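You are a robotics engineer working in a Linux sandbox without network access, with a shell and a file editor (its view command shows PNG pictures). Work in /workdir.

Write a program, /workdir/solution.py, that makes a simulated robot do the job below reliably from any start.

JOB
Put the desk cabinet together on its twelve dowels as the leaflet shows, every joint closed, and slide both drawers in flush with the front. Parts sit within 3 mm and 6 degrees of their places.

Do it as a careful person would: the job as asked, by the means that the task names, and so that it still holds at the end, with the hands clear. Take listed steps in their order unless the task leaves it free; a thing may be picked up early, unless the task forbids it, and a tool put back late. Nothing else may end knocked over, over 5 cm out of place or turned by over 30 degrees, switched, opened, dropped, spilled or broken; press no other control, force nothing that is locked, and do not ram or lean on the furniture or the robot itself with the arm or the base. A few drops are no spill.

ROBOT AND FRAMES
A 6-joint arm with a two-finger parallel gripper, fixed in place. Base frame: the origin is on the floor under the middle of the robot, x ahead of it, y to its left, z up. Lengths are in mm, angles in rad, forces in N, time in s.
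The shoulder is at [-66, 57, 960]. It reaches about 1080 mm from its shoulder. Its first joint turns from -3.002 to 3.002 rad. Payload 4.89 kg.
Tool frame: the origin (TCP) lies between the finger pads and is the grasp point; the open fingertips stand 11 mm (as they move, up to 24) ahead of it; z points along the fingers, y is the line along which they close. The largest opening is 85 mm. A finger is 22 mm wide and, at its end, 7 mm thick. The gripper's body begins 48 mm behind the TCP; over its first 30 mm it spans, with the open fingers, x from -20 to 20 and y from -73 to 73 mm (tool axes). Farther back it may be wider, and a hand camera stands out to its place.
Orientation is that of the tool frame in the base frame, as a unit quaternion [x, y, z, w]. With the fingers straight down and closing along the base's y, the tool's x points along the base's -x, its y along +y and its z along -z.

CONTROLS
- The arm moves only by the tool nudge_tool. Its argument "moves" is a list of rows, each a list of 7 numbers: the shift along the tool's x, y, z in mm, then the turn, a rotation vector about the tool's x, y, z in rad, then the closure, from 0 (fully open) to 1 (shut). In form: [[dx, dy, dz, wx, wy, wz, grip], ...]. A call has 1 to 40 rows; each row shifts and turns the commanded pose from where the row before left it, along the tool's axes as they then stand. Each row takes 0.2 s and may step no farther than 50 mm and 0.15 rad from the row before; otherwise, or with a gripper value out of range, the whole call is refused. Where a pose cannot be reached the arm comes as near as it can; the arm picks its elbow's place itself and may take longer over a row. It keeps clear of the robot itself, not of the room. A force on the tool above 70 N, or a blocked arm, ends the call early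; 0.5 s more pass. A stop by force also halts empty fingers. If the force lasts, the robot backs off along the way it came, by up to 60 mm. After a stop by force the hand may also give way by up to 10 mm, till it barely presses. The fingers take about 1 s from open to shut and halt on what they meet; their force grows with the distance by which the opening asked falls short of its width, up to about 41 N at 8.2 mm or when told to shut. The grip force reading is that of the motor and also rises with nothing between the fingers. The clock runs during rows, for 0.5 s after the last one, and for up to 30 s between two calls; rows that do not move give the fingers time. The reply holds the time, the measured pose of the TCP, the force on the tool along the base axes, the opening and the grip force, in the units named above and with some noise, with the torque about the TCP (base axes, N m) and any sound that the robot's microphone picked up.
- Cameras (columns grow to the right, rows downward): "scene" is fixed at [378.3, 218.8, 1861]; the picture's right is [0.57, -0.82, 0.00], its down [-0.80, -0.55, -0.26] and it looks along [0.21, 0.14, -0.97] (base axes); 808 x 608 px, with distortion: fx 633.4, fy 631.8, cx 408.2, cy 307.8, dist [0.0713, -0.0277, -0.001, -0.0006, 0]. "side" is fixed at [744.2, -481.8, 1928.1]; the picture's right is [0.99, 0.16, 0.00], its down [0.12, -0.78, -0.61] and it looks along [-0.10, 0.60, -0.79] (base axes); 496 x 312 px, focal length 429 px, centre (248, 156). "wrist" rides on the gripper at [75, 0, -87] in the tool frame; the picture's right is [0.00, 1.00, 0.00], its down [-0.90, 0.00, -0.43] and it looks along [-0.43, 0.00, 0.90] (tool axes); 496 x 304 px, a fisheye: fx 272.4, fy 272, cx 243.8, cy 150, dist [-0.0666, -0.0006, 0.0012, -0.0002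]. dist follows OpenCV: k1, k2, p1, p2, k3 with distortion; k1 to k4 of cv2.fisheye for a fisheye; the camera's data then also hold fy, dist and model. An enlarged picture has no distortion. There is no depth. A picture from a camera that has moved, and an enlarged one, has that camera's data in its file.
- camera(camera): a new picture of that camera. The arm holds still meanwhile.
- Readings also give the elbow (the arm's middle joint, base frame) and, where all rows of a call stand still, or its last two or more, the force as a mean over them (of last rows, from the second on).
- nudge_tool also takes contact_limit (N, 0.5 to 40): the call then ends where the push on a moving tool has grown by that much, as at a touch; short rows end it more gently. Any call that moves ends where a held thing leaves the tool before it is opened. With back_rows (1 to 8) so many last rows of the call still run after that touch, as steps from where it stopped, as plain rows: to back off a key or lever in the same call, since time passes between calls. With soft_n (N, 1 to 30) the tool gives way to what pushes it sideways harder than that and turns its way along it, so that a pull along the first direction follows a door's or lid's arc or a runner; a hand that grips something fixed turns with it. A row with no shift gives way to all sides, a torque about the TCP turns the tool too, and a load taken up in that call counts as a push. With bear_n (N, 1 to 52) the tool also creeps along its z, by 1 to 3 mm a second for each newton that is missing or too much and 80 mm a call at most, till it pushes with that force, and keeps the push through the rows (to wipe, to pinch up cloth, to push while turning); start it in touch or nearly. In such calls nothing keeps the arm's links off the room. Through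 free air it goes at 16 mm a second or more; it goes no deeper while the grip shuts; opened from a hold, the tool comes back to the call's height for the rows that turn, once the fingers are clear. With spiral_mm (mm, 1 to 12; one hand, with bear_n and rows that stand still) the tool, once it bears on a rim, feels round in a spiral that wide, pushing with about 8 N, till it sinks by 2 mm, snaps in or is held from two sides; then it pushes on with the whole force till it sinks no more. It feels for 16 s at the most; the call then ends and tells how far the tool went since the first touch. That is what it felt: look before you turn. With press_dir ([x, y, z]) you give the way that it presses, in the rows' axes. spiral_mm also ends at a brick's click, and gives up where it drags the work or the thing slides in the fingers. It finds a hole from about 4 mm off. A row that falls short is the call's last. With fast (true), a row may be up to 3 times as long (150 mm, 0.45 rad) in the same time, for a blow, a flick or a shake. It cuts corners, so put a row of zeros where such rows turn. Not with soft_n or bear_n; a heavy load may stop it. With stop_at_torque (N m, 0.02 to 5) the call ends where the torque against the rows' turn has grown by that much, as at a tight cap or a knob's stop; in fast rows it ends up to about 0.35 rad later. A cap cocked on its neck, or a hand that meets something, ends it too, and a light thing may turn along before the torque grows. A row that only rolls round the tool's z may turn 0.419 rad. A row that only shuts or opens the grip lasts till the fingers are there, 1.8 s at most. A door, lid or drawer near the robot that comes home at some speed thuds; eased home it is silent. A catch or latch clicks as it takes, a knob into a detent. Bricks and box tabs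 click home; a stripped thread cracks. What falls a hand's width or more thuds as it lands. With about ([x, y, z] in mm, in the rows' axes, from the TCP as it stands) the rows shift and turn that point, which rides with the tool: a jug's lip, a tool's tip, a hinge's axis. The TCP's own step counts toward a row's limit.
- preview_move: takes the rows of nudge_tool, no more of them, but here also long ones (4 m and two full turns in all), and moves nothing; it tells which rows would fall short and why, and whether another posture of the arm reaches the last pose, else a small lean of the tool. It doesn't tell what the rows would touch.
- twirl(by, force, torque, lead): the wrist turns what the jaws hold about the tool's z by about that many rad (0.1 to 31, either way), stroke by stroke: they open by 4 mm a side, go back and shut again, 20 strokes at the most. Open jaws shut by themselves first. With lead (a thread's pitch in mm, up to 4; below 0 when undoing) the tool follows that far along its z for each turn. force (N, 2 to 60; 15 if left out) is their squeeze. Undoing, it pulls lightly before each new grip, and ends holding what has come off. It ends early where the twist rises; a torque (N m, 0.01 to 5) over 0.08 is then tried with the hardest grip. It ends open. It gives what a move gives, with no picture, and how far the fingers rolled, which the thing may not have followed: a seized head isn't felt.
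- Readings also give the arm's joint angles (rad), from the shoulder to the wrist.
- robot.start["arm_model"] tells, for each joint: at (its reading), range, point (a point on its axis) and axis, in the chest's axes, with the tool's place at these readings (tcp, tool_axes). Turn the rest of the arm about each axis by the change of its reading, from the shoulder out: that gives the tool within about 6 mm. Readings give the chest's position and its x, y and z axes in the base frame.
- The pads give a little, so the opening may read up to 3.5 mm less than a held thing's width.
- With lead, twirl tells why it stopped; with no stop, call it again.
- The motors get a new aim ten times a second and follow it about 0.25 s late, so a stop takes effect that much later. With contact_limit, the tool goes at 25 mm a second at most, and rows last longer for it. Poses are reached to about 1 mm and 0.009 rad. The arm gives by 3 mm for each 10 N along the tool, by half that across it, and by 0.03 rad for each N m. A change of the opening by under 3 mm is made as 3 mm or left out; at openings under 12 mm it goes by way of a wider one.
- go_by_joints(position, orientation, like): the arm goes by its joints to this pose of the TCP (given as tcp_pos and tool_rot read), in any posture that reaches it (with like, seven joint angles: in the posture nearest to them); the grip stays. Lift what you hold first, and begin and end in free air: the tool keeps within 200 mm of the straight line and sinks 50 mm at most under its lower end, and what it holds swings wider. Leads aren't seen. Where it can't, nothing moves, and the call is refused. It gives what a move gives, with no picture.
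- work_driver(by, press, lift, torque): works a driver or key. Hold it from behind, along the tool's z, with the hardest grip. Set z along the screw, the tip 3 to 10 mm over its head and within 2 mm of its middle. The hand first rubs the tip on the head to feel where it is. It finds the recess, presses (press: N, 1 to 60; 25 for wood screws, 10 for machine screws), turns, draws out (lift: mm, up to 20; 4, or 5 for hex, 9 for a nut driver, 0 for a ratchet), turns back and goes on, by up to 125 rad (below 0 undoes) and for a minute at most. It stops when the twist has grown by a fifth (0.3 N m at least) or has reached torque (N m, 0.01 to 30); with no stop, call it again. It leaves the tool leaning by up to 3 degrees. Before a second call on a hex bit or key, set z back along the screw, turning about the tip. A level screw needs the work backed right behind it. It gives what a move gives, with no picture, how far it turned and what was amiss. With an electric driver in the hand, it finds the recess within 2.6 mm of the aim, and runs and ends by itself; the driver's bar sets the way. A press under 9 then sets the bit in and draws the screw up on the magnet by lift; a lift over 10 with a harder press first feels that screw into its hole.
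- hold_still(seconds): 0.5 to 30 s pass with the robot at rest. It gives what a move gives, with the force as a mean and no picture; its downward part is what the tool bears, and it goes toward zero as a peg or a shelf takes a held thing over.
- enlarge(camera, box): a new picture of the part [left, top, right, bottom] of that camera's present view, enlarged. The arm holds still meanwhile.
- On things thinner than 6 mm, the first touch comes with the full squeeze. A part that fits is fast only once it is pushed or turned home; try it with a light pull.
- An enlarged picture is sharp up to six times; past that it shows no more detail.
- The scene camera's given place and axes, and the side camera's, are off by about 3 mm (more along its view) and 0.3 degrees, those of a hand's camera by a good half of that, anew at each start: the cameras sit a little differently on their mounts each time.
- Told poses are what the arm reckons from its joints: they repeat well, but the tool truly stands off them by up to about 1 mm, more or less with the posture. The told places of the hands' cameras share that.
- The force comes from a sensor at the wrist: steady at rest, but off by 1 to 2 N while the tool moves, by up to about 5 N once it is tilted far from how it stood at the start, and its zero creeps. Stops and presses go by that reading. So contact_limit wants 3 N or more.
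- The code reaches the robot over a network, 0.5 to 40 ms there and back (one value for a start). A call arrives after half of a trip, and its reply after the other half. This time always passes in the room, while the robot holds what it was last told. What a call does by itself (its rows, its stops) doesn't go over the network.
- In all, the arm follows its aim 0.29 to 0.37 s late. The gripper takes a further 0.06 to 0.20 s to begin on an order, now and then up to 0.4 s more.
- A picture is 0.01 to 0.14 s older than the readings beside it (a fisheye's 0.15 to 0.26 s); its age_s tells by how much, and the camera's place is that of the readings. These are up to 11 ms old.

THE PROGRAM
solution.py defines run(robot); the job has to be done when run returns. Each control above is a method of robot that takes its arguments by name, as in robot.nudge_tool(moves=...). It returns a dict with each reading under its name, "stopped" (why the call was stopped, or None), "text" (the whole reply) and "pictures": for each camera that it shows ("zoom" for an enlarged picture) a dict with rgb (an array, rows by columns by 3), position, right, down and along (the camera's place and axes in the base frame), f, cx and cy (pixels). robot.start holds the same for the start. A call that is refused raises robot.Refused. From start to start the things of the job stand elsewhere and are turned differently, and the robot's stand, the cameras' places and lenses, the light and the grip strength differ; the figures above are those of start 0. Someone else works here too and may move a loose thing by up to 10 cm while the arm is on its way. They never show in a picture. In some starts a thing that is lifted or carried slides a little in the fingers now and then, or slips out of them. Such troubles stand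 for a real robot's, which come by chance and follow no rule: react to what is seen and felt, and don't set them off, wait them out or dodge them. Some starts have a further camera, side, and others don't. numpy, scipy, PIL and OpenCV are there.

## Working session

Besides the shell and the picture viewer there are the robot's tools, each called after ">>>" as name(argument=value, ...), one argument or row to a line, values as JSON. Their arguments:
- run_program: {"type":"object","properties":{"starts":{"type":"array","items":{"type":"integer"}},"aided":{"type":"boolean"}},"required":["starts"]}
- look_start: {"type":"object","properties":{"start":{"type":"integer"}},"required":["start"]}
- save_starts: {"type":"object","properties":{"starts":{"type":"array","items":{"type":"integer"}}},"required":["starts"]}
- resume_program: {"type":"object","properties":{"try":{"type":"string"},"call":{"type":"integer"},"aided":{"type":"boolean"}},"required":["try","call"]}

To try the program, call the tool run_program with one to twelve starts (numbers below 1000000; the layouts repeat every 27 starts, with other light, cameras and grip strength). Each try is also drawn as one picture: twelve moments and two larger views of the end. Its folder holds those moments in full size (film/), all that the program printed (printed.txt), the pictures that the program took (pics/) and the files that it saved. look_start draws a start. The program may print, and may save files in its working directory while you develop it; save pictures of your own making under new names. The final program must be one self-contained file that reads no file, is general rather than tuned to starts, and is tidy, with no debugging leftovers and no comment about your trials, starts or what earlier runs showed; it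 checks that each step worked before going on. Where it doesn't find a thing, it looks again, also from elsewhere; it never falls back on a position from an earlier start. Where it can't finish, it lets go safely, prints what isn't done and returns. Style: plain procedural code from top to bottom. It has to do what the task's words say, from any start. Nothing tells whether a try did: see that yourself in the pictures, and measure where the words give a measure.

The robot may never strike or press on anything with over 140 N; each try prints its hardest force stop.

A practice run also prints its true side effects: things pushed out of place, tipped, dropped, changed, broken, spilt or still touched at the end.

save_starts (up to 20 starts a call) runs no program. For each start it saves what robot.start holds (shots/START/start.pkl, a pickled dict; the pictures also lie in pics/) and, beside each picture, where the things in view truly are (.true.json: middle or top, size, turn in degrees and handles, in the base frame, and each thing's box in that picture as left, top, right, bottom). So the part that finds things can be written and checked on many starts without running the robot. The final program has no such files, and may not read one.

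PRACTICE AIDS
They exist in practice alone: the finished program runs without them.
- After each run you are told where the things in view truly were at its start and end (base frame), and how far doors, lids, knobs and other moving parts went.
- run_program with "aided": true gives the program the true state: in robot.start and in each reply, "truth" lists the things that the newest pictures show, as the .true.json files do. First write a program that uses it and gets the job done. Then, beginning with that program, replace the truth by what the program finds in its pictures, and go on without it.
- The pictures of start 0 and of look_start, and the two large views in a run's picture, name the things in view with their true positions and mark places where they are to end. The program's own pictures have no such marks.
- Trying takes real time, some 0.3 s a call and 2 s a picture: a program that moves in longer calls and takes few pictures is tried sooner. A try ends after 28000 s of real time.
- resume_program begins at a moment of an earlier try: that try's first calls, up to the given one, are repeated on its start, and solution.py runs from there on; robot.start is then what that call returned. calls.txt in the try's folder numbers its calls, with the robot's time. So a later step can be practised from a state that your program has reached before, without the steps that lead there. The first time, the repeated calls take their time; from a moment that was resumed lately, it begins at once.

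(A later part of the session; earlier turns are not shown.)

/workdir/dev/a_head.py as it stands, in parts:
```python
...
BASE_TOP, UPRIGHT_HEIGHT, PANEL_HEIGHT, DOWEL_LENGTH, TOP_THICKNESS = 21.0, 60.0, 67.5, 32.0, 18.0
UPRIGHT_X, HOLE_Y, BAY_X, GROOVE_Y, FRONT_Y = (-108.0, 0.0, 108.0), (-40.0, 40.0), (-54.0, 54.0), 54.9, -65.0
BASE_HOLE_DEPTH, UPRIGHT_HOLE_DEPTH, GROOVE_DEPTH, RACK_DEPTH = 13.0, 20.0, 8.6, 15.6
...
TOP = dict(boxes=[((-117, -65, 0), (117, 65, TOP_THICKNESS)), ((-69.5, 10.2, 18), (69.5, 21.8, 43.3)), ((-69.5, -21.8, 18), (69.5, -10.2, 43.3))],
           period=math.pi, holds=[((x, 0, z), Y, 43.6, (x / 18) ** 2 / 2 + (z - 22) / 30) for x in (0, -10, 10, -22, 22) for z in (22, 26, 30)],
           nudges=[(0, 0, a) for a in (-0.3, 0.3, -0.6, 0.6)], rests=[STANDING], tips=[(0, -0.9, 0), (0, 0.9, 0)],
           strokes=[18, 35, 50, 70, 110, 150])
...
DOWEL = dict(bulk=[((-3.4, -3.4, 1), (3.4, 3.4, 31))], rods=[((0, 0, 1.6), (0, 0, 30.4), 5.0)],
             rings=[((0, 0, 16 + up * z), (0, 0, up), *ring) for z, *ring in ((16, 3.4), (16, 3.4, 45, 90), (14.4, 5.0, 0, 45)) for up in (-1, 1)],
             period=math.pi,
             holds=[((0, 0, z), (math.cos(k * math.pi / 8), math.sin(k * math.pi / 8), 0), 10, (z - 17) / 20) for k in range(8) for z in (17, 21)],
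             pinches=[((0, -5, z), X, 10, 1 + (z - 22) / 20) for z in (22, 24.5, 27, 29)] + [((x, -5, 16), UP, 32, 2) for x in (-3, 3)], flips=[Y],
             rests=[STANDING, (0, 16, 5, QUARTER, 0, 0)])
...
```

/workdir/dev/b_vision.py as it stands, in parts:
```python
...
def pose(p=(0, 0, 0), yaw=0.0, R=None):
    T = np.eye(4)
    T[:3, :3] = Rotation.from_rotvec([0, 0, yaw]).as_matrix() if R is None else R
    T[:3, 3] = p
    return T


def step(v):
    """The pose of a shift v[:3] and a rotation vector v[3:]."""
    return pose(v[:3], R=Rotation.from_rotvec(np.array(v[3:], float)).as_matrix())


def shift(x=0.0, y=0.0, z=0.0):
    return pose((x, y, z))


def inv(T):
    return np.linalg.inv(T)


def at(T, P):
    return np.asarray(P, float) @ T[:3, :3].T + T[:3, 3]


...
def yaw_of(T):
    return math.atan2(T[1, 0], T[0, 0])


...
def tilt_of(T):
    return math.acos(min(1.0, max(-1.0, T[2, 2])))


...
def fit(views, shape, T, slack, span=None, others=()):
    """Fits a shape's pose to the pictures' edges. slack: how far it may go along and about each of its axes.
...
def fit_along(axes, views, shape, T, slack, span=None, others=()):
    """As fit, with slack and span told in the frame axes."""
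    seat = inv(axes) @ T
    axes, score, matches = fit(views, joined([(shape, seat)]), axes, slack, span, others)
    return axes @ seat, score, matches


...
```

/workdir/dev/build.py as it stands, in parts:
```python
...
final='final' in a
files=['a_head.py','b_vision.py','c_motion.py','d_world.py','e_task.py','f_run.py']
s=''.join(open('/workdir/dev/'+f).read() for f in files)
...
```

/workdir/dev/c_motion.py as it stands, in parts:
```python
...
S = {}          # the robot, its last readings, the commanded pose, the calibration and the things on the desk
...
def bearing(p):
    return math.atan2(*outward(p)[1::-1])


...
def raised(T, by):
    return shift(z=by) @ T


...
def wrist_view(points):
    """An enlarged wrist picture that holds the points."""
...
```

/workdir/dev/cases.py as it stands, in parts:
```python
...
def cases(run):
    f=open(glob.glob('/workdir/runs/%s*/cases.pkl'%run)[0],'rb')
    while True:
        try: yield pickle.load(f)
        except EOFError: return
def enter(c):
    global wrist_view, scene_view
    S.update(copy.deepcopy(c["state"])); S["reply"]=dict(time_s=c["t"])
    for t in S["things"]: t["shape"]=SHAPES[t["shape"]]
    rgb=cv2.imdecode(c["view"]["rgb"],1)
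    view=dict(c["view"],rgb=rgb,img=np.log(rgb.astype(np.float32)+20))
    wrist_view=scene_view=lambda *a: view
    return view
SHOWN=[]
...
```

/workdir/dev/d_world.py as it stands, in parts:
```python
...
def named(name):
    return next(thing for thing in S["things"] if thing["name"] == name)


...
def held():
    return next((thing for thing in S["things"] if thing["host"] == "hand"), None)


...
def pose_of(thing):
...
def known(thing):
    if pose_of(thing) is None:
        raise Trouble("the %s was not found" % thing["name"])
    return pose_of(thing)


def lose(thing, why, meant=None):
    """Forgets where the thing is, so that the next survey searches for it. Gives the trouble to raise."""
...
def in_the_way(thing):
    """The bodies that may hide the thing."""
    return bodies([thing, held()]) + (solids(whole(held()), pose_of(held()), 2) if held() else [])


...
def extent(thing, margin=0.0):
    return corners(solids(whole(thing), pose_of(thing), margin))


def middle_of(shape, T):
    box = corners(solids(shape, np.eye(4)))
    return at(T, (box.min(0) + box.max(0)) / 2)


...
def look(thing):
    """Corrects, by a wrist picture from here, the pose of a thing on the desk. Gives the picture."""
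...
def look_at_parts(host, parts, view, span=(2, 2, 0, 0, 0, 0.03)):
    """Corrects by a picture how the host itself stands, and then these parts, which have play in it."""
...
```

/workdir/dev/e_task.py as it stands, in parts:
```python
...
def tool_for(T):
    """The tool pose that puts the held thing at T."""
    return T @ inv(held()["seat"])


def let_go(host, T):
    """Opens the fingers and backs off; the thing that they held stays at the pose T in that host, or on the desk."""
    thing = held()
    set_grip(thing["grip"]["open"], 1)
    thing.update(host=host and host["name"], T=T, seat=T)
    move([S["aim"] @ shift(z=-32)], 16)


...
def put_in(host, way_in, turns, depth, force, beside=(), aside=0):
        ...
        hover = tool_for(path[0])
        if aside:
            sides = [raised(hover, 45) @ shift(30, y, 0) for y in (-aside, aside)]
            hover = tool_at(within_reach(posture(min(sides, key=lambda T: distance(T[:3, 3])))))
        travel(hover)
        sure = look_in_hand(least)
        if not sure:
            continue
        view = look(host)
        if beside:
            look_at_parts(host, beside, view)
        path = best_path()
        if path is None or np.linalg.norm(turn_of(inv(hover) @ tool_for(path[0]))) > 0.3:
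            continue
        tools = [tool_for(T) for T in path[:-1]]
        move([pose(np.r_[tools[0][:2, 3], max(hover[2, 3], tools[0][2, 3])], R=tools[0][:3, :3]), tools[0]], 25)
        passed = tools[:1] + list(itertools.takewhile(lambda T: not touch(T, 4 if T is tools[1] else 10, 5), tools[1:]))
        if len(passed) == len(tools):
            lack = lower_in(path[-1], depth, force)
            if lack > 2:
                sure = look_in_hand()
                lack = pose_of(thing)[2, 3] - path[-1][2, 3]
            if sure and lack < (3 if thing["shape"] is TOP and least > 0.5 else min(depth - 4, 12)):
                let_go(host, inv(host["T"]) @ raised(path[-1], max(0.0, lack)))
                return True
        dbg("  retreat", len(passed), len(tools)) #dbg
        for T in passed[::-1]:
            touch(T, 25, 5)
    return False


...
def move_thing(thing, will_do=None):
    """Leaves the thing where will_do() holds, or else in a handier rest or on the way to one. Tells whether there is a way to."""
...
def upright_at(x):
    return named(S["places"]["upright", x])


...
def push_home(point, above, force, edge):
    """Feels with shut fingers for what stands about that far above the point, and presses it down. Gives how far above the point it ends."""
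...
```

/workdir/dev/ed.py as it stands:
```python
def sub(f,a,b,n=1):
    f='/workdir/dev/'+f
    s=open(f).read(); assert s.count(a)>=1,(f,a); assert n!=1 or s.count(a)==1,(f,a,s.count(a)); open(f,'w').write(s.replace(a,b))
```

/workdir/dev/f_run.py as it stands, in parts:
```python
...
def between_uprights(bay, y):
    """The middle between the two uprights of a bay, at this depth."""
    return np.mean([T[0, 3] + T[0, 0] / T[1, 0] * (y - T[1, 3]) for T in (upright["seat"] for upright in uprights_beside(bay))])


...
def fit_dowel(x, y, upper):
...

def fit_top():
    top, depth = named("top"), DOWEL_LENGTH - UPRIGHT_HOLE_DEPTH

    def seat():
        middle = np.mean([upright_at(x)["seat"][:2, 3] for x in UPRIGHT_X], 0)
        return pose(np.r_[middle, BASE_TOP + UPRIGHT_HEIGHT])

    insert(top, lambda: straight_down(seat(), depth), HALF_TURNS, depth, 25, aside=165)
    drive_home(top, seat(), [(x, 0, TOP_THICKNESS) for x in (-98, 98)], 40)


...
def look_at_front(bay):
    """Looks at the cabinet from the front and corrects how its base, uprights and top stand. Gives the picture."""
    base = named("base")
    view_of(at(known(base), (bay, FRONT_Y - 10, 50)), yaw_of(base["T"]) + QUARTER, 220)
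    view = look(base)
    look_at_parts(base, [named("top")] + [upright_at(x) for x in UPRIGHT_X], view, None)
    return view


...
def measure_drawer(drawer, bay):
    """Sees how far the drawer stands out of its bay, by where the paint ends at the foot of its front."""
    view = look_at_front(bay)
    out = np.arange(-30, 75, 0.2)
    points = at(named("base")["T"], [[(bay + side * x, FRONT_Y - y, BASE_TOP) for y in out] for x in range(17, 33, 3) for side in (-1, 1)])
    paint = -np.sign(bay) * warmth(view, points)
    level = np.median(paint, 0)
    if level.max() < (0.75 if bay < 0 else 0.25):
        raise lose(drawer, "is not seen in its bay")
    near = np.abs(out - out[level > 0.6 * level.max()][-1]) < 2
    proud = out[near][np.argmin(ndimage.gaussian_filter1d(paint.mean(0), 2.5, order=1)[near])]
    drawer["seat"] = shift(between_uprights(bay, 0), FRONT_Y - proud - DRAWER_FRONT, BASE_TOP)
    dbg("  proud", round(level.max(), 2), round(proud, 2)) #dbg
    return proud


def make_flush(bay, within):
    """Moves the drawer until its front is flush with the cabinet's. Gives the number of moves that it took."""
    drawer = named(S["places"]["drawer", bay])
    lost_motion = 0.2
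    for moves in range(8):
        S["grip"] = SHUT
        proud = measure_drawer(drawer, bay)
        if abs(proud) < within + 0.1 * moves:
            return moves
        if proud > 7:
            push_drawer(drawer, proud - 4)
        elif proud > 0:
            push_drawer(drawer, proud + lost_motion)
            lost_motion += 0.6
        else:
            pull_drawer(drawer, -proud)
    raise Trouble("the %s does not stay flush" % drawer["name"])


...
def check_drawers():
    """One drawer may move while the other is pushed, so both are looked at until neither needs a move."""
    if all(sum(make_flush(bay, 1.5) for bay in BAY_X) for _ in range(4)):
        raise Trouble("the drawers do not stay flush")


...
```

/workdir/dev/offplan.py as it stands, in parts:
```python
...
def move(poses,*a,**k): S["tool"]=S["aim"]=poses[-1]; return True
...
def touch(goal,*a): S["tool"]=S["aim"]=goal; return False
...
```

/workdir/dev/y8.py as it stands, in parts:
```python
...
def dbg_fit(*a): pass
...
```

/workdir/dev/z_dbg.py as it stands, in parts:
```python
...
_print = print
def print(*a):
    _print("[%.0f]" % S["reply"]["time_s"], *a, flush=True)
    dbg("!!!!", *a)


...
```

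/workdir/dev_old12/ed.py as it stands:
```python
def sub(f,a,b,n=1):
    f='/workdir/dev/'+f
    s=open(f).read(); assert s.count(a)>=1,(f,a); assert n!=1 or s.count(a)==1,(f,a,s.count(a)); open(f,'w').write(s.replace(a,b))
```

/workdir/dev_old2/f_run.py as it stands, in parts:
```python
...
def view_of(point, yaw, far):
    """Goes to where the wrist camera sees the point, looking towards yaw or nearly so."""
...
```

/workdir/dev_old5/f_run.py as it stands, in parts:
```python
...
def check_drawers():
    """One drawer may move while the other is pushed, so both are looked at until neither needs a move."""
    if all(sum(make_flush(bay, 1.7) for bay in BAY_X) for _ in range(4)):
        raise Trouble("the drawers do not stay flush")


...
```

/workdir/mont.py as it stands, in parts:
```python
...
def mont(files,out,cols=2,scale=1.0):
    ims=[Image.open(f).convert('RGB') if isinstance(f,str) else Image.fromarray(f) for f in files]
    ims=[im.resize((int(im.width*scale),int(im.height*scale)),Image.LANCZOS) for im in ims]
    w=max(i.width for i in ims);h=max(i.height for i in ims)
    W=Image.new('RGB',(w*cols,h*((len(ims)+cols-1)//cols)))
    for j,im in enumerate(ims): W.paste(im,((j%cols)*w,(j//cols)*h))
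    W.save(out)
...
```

```bash
cd /workdir/dev && cat > y9.py <<'E'
exec(open('cases.py').read())
np.set_printoptions(precision=2)
def dbg(*a): pass
for run in ('059_start1998','059_start2003','059_start2021'):
    cs=[c for c in cases(run)]
    dv=[c for c in cs if c["caller"]=="dowel_views"]
    views=[enter(c) for c in dv]
    base=named("base"); B=base["T"].copy()
    P=[];N=[]
    for i,x in enumerate(UPRIGHT_X):
        for y in HOLE_Y:
            d=named(S["places"]["dowel",x,y,True])
            T,score,_=fit_along(pose(pose_of(d)[:3,3],yaw_of(B)),views[2*i:2*i+2],DOWEL,pose_of(d),[2,2,.5,.002,.002,.002],(2,2,0,0,0,0),in_the_way(d))
            p=at(inv(B)@T,(0,0,30)); P.append(p[:2]); N.append((x,y))
            _print(run,x,y,"believed",at(d["seat"],(0,0,30))-[x,y,91],"seen",p-[x,y,91],round(score,2))
    P=np.array(P);N=np.array(N)
    _print("  mean",P.mean(0),"yaw",1000*(N[:,0]*P[:,1]-N[:,1]*P[:,0]).sum()/(N**2).sum(),"believed mean",np.mean([upright_at(x)["seat"][:2, 3] for x in UPRIGHT_X], 0))
    a=[c for c in cs if c["t"]>dv[-1]["t"] and c["caller"]=="look" and c["name"]=="base"][0]
    enter(a); look(named("base")); _print("  aside",(inv(B)@named("base")["T"])[:3,3],1000*yaw_of(inv(B)@named("base")["T"]))
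mont(SHOWN,'../pics/a.png',2,1)
E
python3 y9.py
```

```text
059_start1998 -108.0 -40.0 believed [ 1.09 -0.64 -0.53] seen [-0.74  0.07  0.28] 0.69
059_start1998 -108.0 40.0 believed [-0.47 -0.66 -0.5 ] seen [-1.7  -0.38 -0.08] 0.76
059_start1998 0.0 -40.0 believed [ 0.58 -0.68 -0.25] seen [-0.89 -1.11  0.32] 0.72
059_start1998 0.0 40.0 believed [ 0.13 -0.67 -0.34] seen [-0.5  -1.09 -0.06] 0.77
059_start1998 108.0 -40.0 believed [ 0.15 -0.95  0.12] seen [-0.09 -0.99  0.33] 0.71
059_start1998 108.0 40.0 believed [ 0.62 -0.95 -0.13] seen [ 0.39 -1.07 -0.12] 0.73
  mean [-0.59 -0.76] yaw -3.3239026989876517 believed mean [ 0.22 -0.84]
  aside [-0.42  0.17  0.  ] -3.3781310818600194
059_start2003 -108.0 -40.0 believed [-0.08 -1.17  0.12] seen [-0.63 -0.17  0.77] 0.68
059_start2003 -108.0 40.0 believed [-0.37 -1.17  0.15] seen [-1.21 -0.23  0.66] 0.7
059_start2003 0.0 -40.0 believed [-0.09 -0.06 -0.03] seen [-1.29  1.49  1.15] 0.66
059_start2003 0.0 40.0 believed [ 0.2  -0.08 -0.26] seen [-1.67  0.84  0.85] 0.7
059_start2003 108.0 -40.0 believed [-2.09  0.19  0.07] seen [-1.85  1.16  1.21] 0.66
059_start2003 108.0 40.0 believed [-1.18  0.23  0.15] seen [-0.93  0.98  0.92] 0.65
  mean [-1.27  0.68] yaw 4.8993542430262975 believed mean [-0.5  -0.37]
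  aside [0.34 3.15 0.  ] 3.0172749215387595
059_start2021 -108.0 -40.0 believed [-0.16  0.35 -0.31] seen [-0.63  1.35  0.14] 0.69
059_start2021 -108.0 40.0 believed [-0.32  0.35 -0.03] seen [-0.4   1.15  0.41] 0.72
059_start2021 0.0 -40.0 believed [ 0.32  0.75 -0.4 ] seen [0.52 0.79 0.03] 0.73
059_start2021 0.0 40.0 believed [ 0.31  0.75 -0.16] seen [0.27 1.   0.07] 0.69
059_start2021 108.0 -40.0 believed [-0.09 -0.06 -0.23] seen [ 0.06 -0.01 -0.05] 0.7
059_start2021 108.0 40.0 believed [ 0.19 -0.06 -0.06] seen [-0.16  0.32  0.  ] 0.68
  mean [-0.06  0.77] yaw -4.050271228373672 believed mean [-0.03  0.52]
  aside [-0.58  0.12  0.  ] -1.207650584967342
```

```bash
cd /workdir/dev && cat > e1_tmp.py <<'E'
from ed import sub
sub('f_run.py','''def fit_top():
    top, depth = named("top"), DOWEL_LENGTH - UPRIGHT_HOLE_DEPTH

    def seat():
        middle = np.mean([upright_at(x)["seat"][:2, 3] for x in UPRIGHT_X], 0)
        return pose(np.r_[middle, BASE_TOP + UPRIGHT_HEIGHT])

''','''def upper_dowels(x):
    return [named(S["places"]["dowel", x, y, True]) for y in HOLE_Y]


def check_dowels(x):
    """Sees from two sides just where the upper dowels of an upright stand. One that is not seen in its place is felt for and pressed."""
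    base, views = named("base"), []
    for turn in (0.9, -0.9):
        spot = at(known(upright_at(x)), (0, 0, UPRIGHT_HEIGHT))
        view_of(spot, bearing(spot) + turn, 210)
        if x == UPRIGHT_X[0] and not views:
            look(base)
        views.append(wrist_view(np.concatenate([extent(dowel, 18) for dowel in upper_dowels(x)])))
    for dowel in upper_dowels(x):
        T = pose(np.r_[pose_of(dowel)[:2, 3], S["desk"] + BASE_TOP + UPRIGHT_HEIGHT - UPRIGHT_HOLE_DEPTH])
        seen, score, _ = fit(views, DOWEL, T, [2, 2, 0.5, 0.002, 0.002, 0.002], (3, 3, 0, 0, 0, 0), in_the_way(dowel))
        dbg("  dowel seen", at(inv(base["T"]), seen[:3, 3]), (seen - T)[:3, 3], round(score, 2)) #dbg
        for view in views: dbg_fit("upper", view, [(DOWEL, seen)], in_the_way(dowel)) #dbg
        if score > 0.55:
            dowel["seat"] = inv(base["T"]) @ seen
        elif abs(push_home(at(T, (0, 0, DOWEL_LENGTH)), UPRIGHT_HOLE_DEPTH, 48, None)) > 1.3:
            raise lose(dowel, "does not stand in its hole", T)


def fit_top():
    """A top that has been lifted off again may have pulled dowels along, so it is set aside until they have all been checked."""
    top, depth = named("top"), DOWEL_LENGTH - UPRIGHT_HOLE_DEPTH

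    def seat():
        left, middle, right = (np.mean([dowel["seat"][:2, 3] for dowel in upper_dowels(x)], 0) for x in UPRIGHT_X)
        return pose(np.r_[(left + middle + right) / 3, BASE_TOP + UPRIGHT_HEIGHT], math.atan2(*(right - left)[::-1]))

    if top["host"] != "base":
        if top is held() or not held() and middle_of(TOP, known(top))[2] > S["desk"] + 35:
            move_thing(top)
        for x, y in itertools.product(UPRIGHT_X, HOLE_Y):
            if named(S["places"]["dowel", x, y, True])["host"] != "base":
                fit_dowel(x, y, True)
        for x in UPRIGHT_X if top is not held() else []:
            check_dowels(x)
''')
sub('e_task.py','''        view = look(host)
        if beside:
            look_at_parts(host, beside, view)
''','''        before, outline_before = host["T"], extent(host)
        view = look(host)
        if beside:
            look_at_parts(host, beside, view)
        if aside and np.abs(extent(host) - outline_before).max() < 5:    # a look from aside is too coarse for less
            host["T"] = before
''')
sub('e_task.py','''                lack = pose_of(thing)[2, 3] - path[-1][2, 3]
            if sure and lack < (3 if thing["shape"] is TOP and least > 0.5 else min(depth - 4, 12)):
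                let_go(host, inv(host["T"]) @ raised(path[-1], max(0.0, lack)))
                return True
        dbg("  retreat", len(passed), len(tools)) #dbg
        for T in passed[::-1]:
            touch(T, 25, 5)
    return False
''','''                lack = pose_of(thing)[2, 3] - path[-1][2, 3] + (thing["shape"] is TOP) * UPRIGHT_X[-1] * tilt_of(pose_of(thing))
                dbg("  lack", round(lack, 1), round(tilt_of(pose_of(thing)), 3)) #dbg
            if sure and lack < min(depth - 4, 12):
                let_go(host, inv(host["T"]) @ raised(path[-1], max(0.0, lack)))
                return True
        dbg("  retreat", len(passed), len(tools)) #dbg
        for T in [raised(S["aim"], passed[-1][2, 3] - S["aim"][2, 3])] + passed[::-1]:
            touch(T, 25, 5)
        if thing["shape"] is TOP:
            break
    return False
''')
sub('f_run.py','''shift(between_uprights(bay, 0), FRONT_Y''','''shift(bay, FRONT_Y''')
sub('f_run.py','''corrects how its base, uprights and top stand. Gives''','''corrects how its base and top stand. Gives''')
sub('f_run.py','''[named("top")] + [upright_at(x) for x in UPRIGHT_X], view, None)''','''[named("top")], view, None)''')
sub('f_run.py','make_flush(bay, 1.5)','make_flush(bay, 1.7)')
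sub('f_run.py','lost_motion = 0.2','lost_motion = 0.6')
E
python3 e1_tmp.py && rm e1_tmp.py; cat res.py; cat build.py; ls ../runs/059_start2003/ | grep state2; grep -n "TEST" -r t_*.py | head -20
```

```text
import sys,glob,re
run=glob.glob('/workdir/runs/%03d_*'%int(sys.argv[1]))
run=[r for r in run if len(sys.argv)<4 or r.endswith('start'+sys.argv[3])][0]
f=sorted(glob.glob(run+'/state%02d_*.pkl'%int(sys.argv[2])))[-1]
t=float(re.search(r'_([\d.]+)\.pkl',f).group(1))
calls=[l.split() for l in open(run+'/calls.txt') if l[0].isdigit()]
c=[c for c in calls if abs(float(c[1])-t)<0.051][-1]
open('/workdir/dev/resume.txt','w').write(f)
print(run.split('/')[-1],'call',c)
import sys
a=sys.argv[1:]
final='final' in a
files=['a_head.py','b_vision.py','c_motion.py','d_world.py','e_task.py','f_run.py']
s=''.join(open('/workdir/dev/'+f).read() for f in files)
if final: s=''.join(l for l in s.splitlines(True) if not l.rstrip().endswith('#dbg'))
else: s+=''.join(open('/workdir/dev/'+f).read() for f in ['z_dbg.py']+[f for f in a if f.endswith('.py')])
compile(s,'s','exec');open('/workdir/solution.py','w').write(s)
state20_692.6.pkl
state20_721.0.pkl
state21_784.9.pkl
state22_910.6.pkl
state23_1095.4.pkl
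state24_1095.4.pkl
state25_1100.0.pkl
t_at.py:40:    print("TEST drop", thing["name"], "at", rows[-1][1][:3, 3])
t_drop.py:32:    print("TEST drop", thing["name"], "at", rows[k][1][:3, 3])
t_own.py:19:        print("TEST drop", held()["name"])
t_slid.py:8:        dbg("TEST: pretend that the panel slid", said)
t_touch.py:15:    print("TEST touches", len(got), "min %.2f max %.2f" % (min(got), max(got)))
t_touch.py:27:        print("TEST top off by", OFF)
t_touch.py:30:            lose(named("top"), "TEST", known(named("top")))
```

```bash
cd /workdir/dev && cat > t_top2.py <<'E'


# practice harness: the top is aimed badly at first
PATIENCE = 700
_lower_in = lower_in
OFFS = [[0, 4.0, 0.0], [2.5, 0, 0.02]]


def lower_in(T, depth, force):
    if held()["shape"] is TOP and OFFS:
        off = OFFS.pop(0)
        print("TEST top off by", off)
        T = T @ step([off[0], off[1], 0, 0, 0, off[2]])
        move([tool_for(raised(T, 30))])
    return _lower_in(T, depth, force)
E
python3 build.py t_top2.py && python3 res.py 59 20 2003
```

```text
059_start2003 call ['429', '721.0', 's', 'enlarge']
```

>>> resume_program(
  try="059_start2003",
  call=429,
  aided=true,
)

```text
start 2003: the program ran to its end; ended at 1211 s after 226 calls; force stops 0; side effects: none; picture: runs/060_start2003/film.png
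truly, at the start (base frame, mm): cabinet base middle [744.0, 427.0, 750.0], turned 135.0 degrees; beech dowel middle [413.0, 525.0, 762.0], turned -47.0 degrees; beech dowel middle [440.0, 495.0, 762.0], turned -47.0 degrees; beech dowel middle [467.0, 466.0, 762.0], turned -47.0 degrees; beech dowel middle [494.0, 436.0, 762.0], turned -47.0 degrees; beech dowel middle [442.0, 552.0, 762.0], turned -47.0 degrees; beech dowel middle [469.0, 522.0, 762.0], turned -47.0 degrees; beech dowel middle [497.0, 493.0, 762.0], turned -47.0 degrees; beech dowel middle [524.0, 463.0, 762.0], turned -47.0 degrees; beech dowel middle [472.0, 579.0, 762.0], turned -47.0 degrees; beech dowel middle [499.0, 549.0, 762.0], turned -47.0 degrees; beech dowel middle [526.0, 520.0, 762.0], turned -47.0 degrees; beech dowel middle [553.0, 491.0, 762.0], turned -47.0 degrees; cabinet upright middle [931.0, -66.0, 770.0], turned -126.0 degrees; cabinet upright middle [834.0, 236.0, 770.0], turned 126.0 degrees; cabinet upright middle [831.0, 133.0, 770.0], turned -40.0 degrees
truly, at the end (base frame, mm): cabinet base middle [655.0, 324.0, 750.0], turned 136.0 degrees; cabinet upright middle [577.0, 400.0, 791.0], turned -44.0 degrees; cabinet upright middle [734.0, 249.0, 791.0], turned 136.0 degrees; cabinet upright middle [655.0, 324.0, 791.0], turned -45.0 degrees; thin back panel middle [655.0, 246.0, 786.0], turned -44.0 degrees; yellow drawer middle [708.0, 300.0, 790.0], turned 136.0 degrees; thin back panel middle [576.0, 321.0, 786.0], turned -44.0 degrees; teal drawer middle [630.0, 375.0, 790.0], turned 136.0 degrees; cabinet top middle [655.0, 324.0, 843.0], turned 136.0 degrees
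[780] TEST top off by [0, 4.0, 0.0]
[838] top: the top did not go in
[912] TEST top off by [2.5, 0, 0.02]
[1211] The cabinet is together and both drawers are in.
[1211] TRUE beech dowel 12 ['24', '77']
[1211] TRUE cabinet base (0 0 10 y-0 t0)
[1211] TRUE cabinet upright (109 -1 51 y-0 t0) (0 0 51 y-1 t0) (-109 -1 51 y-0 t0)
```

```bash
cd /workdir; grep -v "look base\|seat top\|base alone" runs/060_start2003/log.txt | cut -c1-200 | head -150
```

```text
[721] === step 20 top () real 654 cpu 1
[733]   dowel seen [-107.8  -40.8   61.7] [-0.4 -0.1  0.7] 0.69
[733]   dowel seen [-108.2   39.3   61.6] [-0.4 -0.2  0.6] 0.69
[742]   dowel seen [ -0.2 -39.4  62.2] [-0.4 -0.6  1.2] 0.66
[742]   dowel seen [-0.5 40.  61.9] [ 0.4 -0.5  0.9] 0.72
[752]   dowel seen [107.  -39.8  62. ] [-0.7  0.8  1. ] 0.68
[752]   dowel seen [108.   40.   61.6] [-0.7  1.   0.6] 0.66
[752] pick top lean 0 room 8.4 [ 0.   0.  43.8]  
[761]   look top [0.9 2.3 0.1] -4 0.79
[761]   look top [0.9 2.3 0.1] -4 0.79
[761]   look top [0.9 2.3 0.1] -3 0.79
[766]   gripped 44.0 [-1.3 -1.1  2. ]
[778]   in hand top [-0.4 -0.2 -0. ] [-4.3  1.5  3. ] 0.78
[778]   in hand top [-0.4 -0.2  0. ] [-4.3  2.1  3. ] 0.78
[778]   in hand top [-0.4 -0.2 -0. ] [-4.3  2.2  3. ] 0.78
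[780] !!!! TEST top off by [0, 4.0, 0.0]
[784]   lowered 12.0 [ 0.2 -0.1]
[786]        press 11.83 [0.9 0.  6.3]
[788]        press 11.73 [-1.4 -0.7 12.8]
[806]      mv {'bear_n': 10, 'spiral_mm': 3, 'press_dir': [0.0032832410966971816, 0.004301039131061209, 0.9999853605879909]} p [660.1 327.4 877.1] F [-1.8  1.2  5.6] M [0.01, -0.17, -0.04] w 44.0 the 
[807]   lowered 11.9 [-0.2 -0.1]
[809]        press 11.83 [-0.5  0.2  5. ]
[811]        press 11.63 [-1.   1.  11.2]
[812]        press 11.63 [-1.   1.1 11. ]
[830]      mv {'bear_n': 10, 'spiral_mm': 3, 'press_dir': [0.003283240968671112, 0.004301039204642476, 0.9999853605880948]} p [658.2 328.7 877.1] F [-1.2 -2.2  2.8] M [-0.08, -0.22, -0.04] w 44.0 the 
[831]   lowered 12.0 [0.6 0.8]
[833]        press 12.03 [-1.3 -0.3  4. ]
[835]        press 11.93 [-0.1 -0.2 10.3]
[836]   in hand top [ 0.   0.1 -0.2] [ 0.6  8.3 -2.8] 0.82
[836]   in hand top [ 0.   0.1 -0.2] [ 0.6  8.3 -2.8] 0.82
[836]   in hand top [ 0.   0.1 -0.2] [ 0.6  8.3 -2.8] 0.82
[836]   lack 12.7 0.004
[836]   retreat 1 1
[838] !!!! top: the top did not go in
[842]   in hand top [-0. -0. -0.] [ 0.1  0.3 -0.1] 0.82
[842]   in hand top [-0.  0. -0.] [ 0.1  0.3 -0.1] 0.82
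[842]   in hand top [-0.  0. -0.] [ 0.1  0.3 -0.1] 0.82
[850]   check leaflet [-1.4 -1.6 -7.2] 0.96
[850]   check base [-1.  -0.3  1.9] 0.73
[850]   check drawer 1 [-3.2 -0.2 -4.9] 0.91
[850]   check drawer 2 [-3.8  0.6 -5.1] 0.9
[850]   check dowel block [ 0.1 -4.3  0.1] 0.75
[850]   check rack [-0.5  2.8 -1.8] 0.93
[850] move top from [ 64.2 518.5 964.2] to [420.  720.  740.6] [0. 0. 1.] None
[856]   in hand top [ 0.1 -0.   2. ] [ 0.8 -5.2  0.3] 0.81
[856]   in hand top [ 0.  -0.   2.4] [ 0.8 -1.   0.2] 0.82
[856]   in hand top [ 0.  -0.   2.4] [ 0.9 -1.   0.2] 0.82
[874]   dowel seen [-108.1  -41.    61.6] [ 0.3 -0.   0.6] 0.7
[874]   dowel seen [-109.    38.8   61.5] [ 0.9 -0.2  0.5] 0.7
[884]   dowel seen [ -0.1 -39.6  61.7] [0.1 0.2 0.7] 0.67
[884]   dowel seen [-0.  39.6 61.6] [-0.   0.6  0.6] 0.69
[893]   dowel seen [108.8 -40.6  62.1] [-0.7  1.9  1.1] 0.66
[893]   dowel seen [108.2  39.2  62. ] [0.4 0.8 1. ] 0.66
[893] pick top lean 0 room 8.4 [ 0.   0.  43.8]  
[897]   look top [-0.1  0.4 -0.2] 2 0.83
[897]   look top [-0.1  0.4 -0.2] 2 0.83
[902]   gripped 44.0 [-0.7 -0.4  0.4]
[909]   in hand top [-0.5 -0.2 -0.2] [-2.2  1.5  0.1] 0.78
[909]   in hand top [-0.6 -0.2 -0.2] [-2.2  1.8  0.1] 0.78
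[909]   in hand top [-0.6 -0.2 -0.2] [-2.2  1.9  0.1] 0.78
[912] !!!! TEST top off by [2.5, 0, 0.02]
[915]   lowered 11.8 [0.4 0.5]
[917]        press 11.72 [ 0.1 -0.8  6.8]
[919]        press 11.62 [ 0.1 -0.9 10.7]
[938]      mv {'bear_n': 10, 'spiral_mm': 3, 'press_dir': [0.0034688156696898904, 0.0021977512168091396, 0.9999915685681754]} p [655.4 325.  865. ] F [-0.3 -0.7 -2.2] M [-0.14, -0.21, -0.03] w 44.0 th
[939]   lowered -0.4 [ 0.  -0.1]
[949]   pressed -0.53
[956]   pressed -0.43
[957] === step 21 drawer (-54.0,) real 1115 cpu 5
[965]   look drawer 1 [-1.9 -0.6 -0.5] -6 0.89
[965]   look drawer 1 [-1.9 -0.6 -0.6] -6 0.9
[965] front colour 0.9382078647613525
[985]   check leaflet [-1.4 -1.6 -7.2] 0.96
[985]   check base [-0.1  0.  -1.3] 0.79
[985]   check yellow drawer [-1.3  0.3 -4.9] 0.91
[985]   check teal drawer [-3.8  0.6 -5.2] 0.89
[985]   check dowel block [-0.  -4.  -0.5] 0.75
[985]   check rack [-0.5  2.8 -1.9] 0.92
[985] move yellow drawer from [982.1 339.6 740.6] to [900.  260.  740.6] [0. 0. 1.] None
[985] pick yellow drawer lean 10 room 8.0 [-41.2 -13.2  52.6]  
[994]   look yellow drawer [ 0.4 -0.4 -0.1] 2 0.92
[994]   look yellow drawer [ 0.4 -0.4 -0.1] 2 0.92
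[994] move yellow drawer from [982.5 339.2 740.6] to [900.  260.  740.6] [0. 0. 1.] None
[994] pick yellow drawer lean 20 room 8.0 [ -8.2 -51.5  66.6]  
[1002]   look yellow drawer [-0.1 -1.   0.2] -4 0.89
[1002]   look yellow drawer [-0.1 -1.   0.2] -4 0.89
[1007]   gripped 11.8 [-1.6 -1.8 -0.4]
[1011]   in hand yellow drawer [-0.  -0.2 -0.8] [-3.1  1.6  0.2] 0.83
[1011]   in hand yellow drawer [ 0.1 -0.2 -1. ] [-1.5  1.3  1.3] 0.83
[1011]   in hand yellow drawer [ 0.1 -0.2 -1. ] [-1.5  1.3  1.3] 0.83
[1017] pick yellow drawer lean 0 room 6.2 [  0.  -51.5  71. ]  
[1022]   look yellow drawer [-0.2 -0.1 -0. ] 1 0.95
[1026]   gripped 11.8 [-0.9  0.  -0.3]
[1035]   in hand yellow drawer [-0.3 -0.1 -0.3] [-3.7  2.6  1.5] 0.93
[1040]   corner [ 2.3 -1.   0.1] [ 0.9 -1.1 -0.8]
[1042]   drawer depth 12.8 [ 0.2 -0.3 -1.4]
[1050]   drawer depth 74.9 [-1.2  0.2 -0.7]
[1051]   rests at [-0.2 -0.3  0.6]
[1066]   proud 1.21 41.0
[1076]   proud 1.29 7.0
[1083]   proud 1.29 0.4
[1083] === step 22 drawer (54.0,) real 1286 cpu 13
[1098]   check leaflet [-1.4 -1.6 -7.2] 0.96
[1098]   check base [-0.  -0.4 -1. ] 0.79
[1098]   check teal drawer [-3.9  0.6 -5.1] 0.89
[1098]   check dowel block [-0.  -4.1 -0.4] 0.76
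[1098]   check rack [-0.6  2.8 -1.8] 0.92
[1098] move teal drawer from [1063.1  225.1  740.6] to [900.  220.  740.6] [0. 0. 1.] None
[1098] pick teal drawer lean 20 room 6.6 [-41.2 -32.2  61.5]  
[1107]   look teal drawer [-0.2  0.4 -0.5] -6 0.61
[1107]   look teal drawer [-2.3 -1.3 -0.5] -4 0.83
[1112]   gripped 5.9 [-0.6 -0.5 -1.2]
[1116]   in hand teal drawer [-0.  -0.3 -0.1] [ 0.9 -4.6 -3.3] 0.77
[1116]   in hand teal drawer [-0.  -0.3 -0.1] [ 0.5 -4.8 -3.4] 0.77
[1116]   in hand teal drawer [-0.  -0.3 -0.1] [ 0.6 -4.8 -3.4] 0.77
[1122] pick teal drawer lean 0 room 7.2 [  0.  -51.5  71. ]  
[1129]   look teal drawer [-0.5 -1.  -0.3] -1 0.95
[1134]   gripped 11.8 [-1.7 -0.9  0.8]
[1147]   in hand teal drawer [-0.4 -0.1 -0.3] [-2.5  5.1  1.9] 0.93
[1153]   corner [-2.2  0.4 -0.1] [-1.6  2.3 -0.3]
[1155]   drawer depth 12.7 [-1.2  1.2 -0.8]
[1163]   drawer depth 75.3 [-0.9 -0.4 -1. ]
[1164]   rests at [0.3 0.2 0.9]
[1178]   proud 0.46 40.0
[1188]   proud 0.5 6.2
[1195]   proud 0.52 0.4
[1195] === step 23 put the rack back () real 1415 cpu 17
[1195] === step 24 check the drawers () real 1415 cpu 17
[1197]   proud 1.3 0.6
[1200]   proud 0.5 0.4
[1200] === step 25 clear the hand () real 1419 cpu 17
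[1211] !!!! The cabinet is together and both drawers are in.
[1211] !!!! TRUE beech dowel 12 ['24', '77']
[1211] !!!! TRUE cabinet base (0 0 10 y-0 t0)
[1211] !!!! TRUE cabinet upright (109 -1 51 y-0 t0) (0 0 51 y-1 t0) (-109 -1 51 y-0 t0)
```

```bash
cd /workdir/dev && python3 build.py && cat > y10.py <<'E'
exec(open('cases.py').read())
import os
np.set_printoptions(precision=2)
def dbg(*a): pass
NEG=[];POS=[]
runs=[r for r in sorted(os.listdir('../runs')) if os.path.exists('../runs/%s/cases.pkl'%r) and r[:3] in ('040','059')]
for run in runs[int(sys.argv[1])::2]:
    for c in cases(run):
        if c["caller"]!="look" or c["name"]!="base": continue
        if not any(k[0]=="dowel" and k[3] for k in c["state"]["places"]): continue
        v=enter(c)
        if not held() or held()["shape"] is not DOWEL: continue
        base=named("base"); look(base)
        for x in UPRIGHT_X:
            for y in HOLE_Y:
                d=S["places"].get(("dowel",x,y,True)); d=d and named(d)
                there=bool(d) and d["host"]=="base"
                T=pose(at(base["T"],(x,y,61)))
                r=fit([v],DOWEL,T,[2,2,.5,.002,.002,.002],(3,3,0,0,0,0),in_the_way(d if there else held()))
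                if r[2] and r[2][0]["shown"]>0.4: (POS if there else NEG).append(r[1])
_print(len(POS),np.percentile(POS,[0,2,10,50,90,100]),len(NEG),np.percentile(NEG,[0,10,50,90,98,100]))
E
(timeout 250 python3 y10.py 0 & timeout 250 python3 y10.py 1; wait)
```

```text
55 [0.56 0.6  0.65 0.72 0.79 0.83] 40 [0.15 0.24 0.39 0.51 0.54 0.59]
60 [0.56 0.61 0.67 0.73 0.82 0.86] 52 [0.18 0.33 0.42 0.52 0.55 0.62]
```

```bash
cd /workdir/dev && python3 - <<'E'
from ed import sub
sub('f_run.py','if score > 0.55:\n            dowel["seat"]','if score > 0.6:\n            dowel["seat"]')
E
python3 build.py final && cd .. && grep -c dbg solution.py; python3 -m pyflakes solution.py 2>&1 | head; cp solution.py sol_061.py; rm -rf dev_old13; cp -r dev dev_old13; df -h /workdir | tail -1
```

```text
0
python3.13: No module named pyflakes
/dev/vda        252G  9.2G   73G  12% /
```

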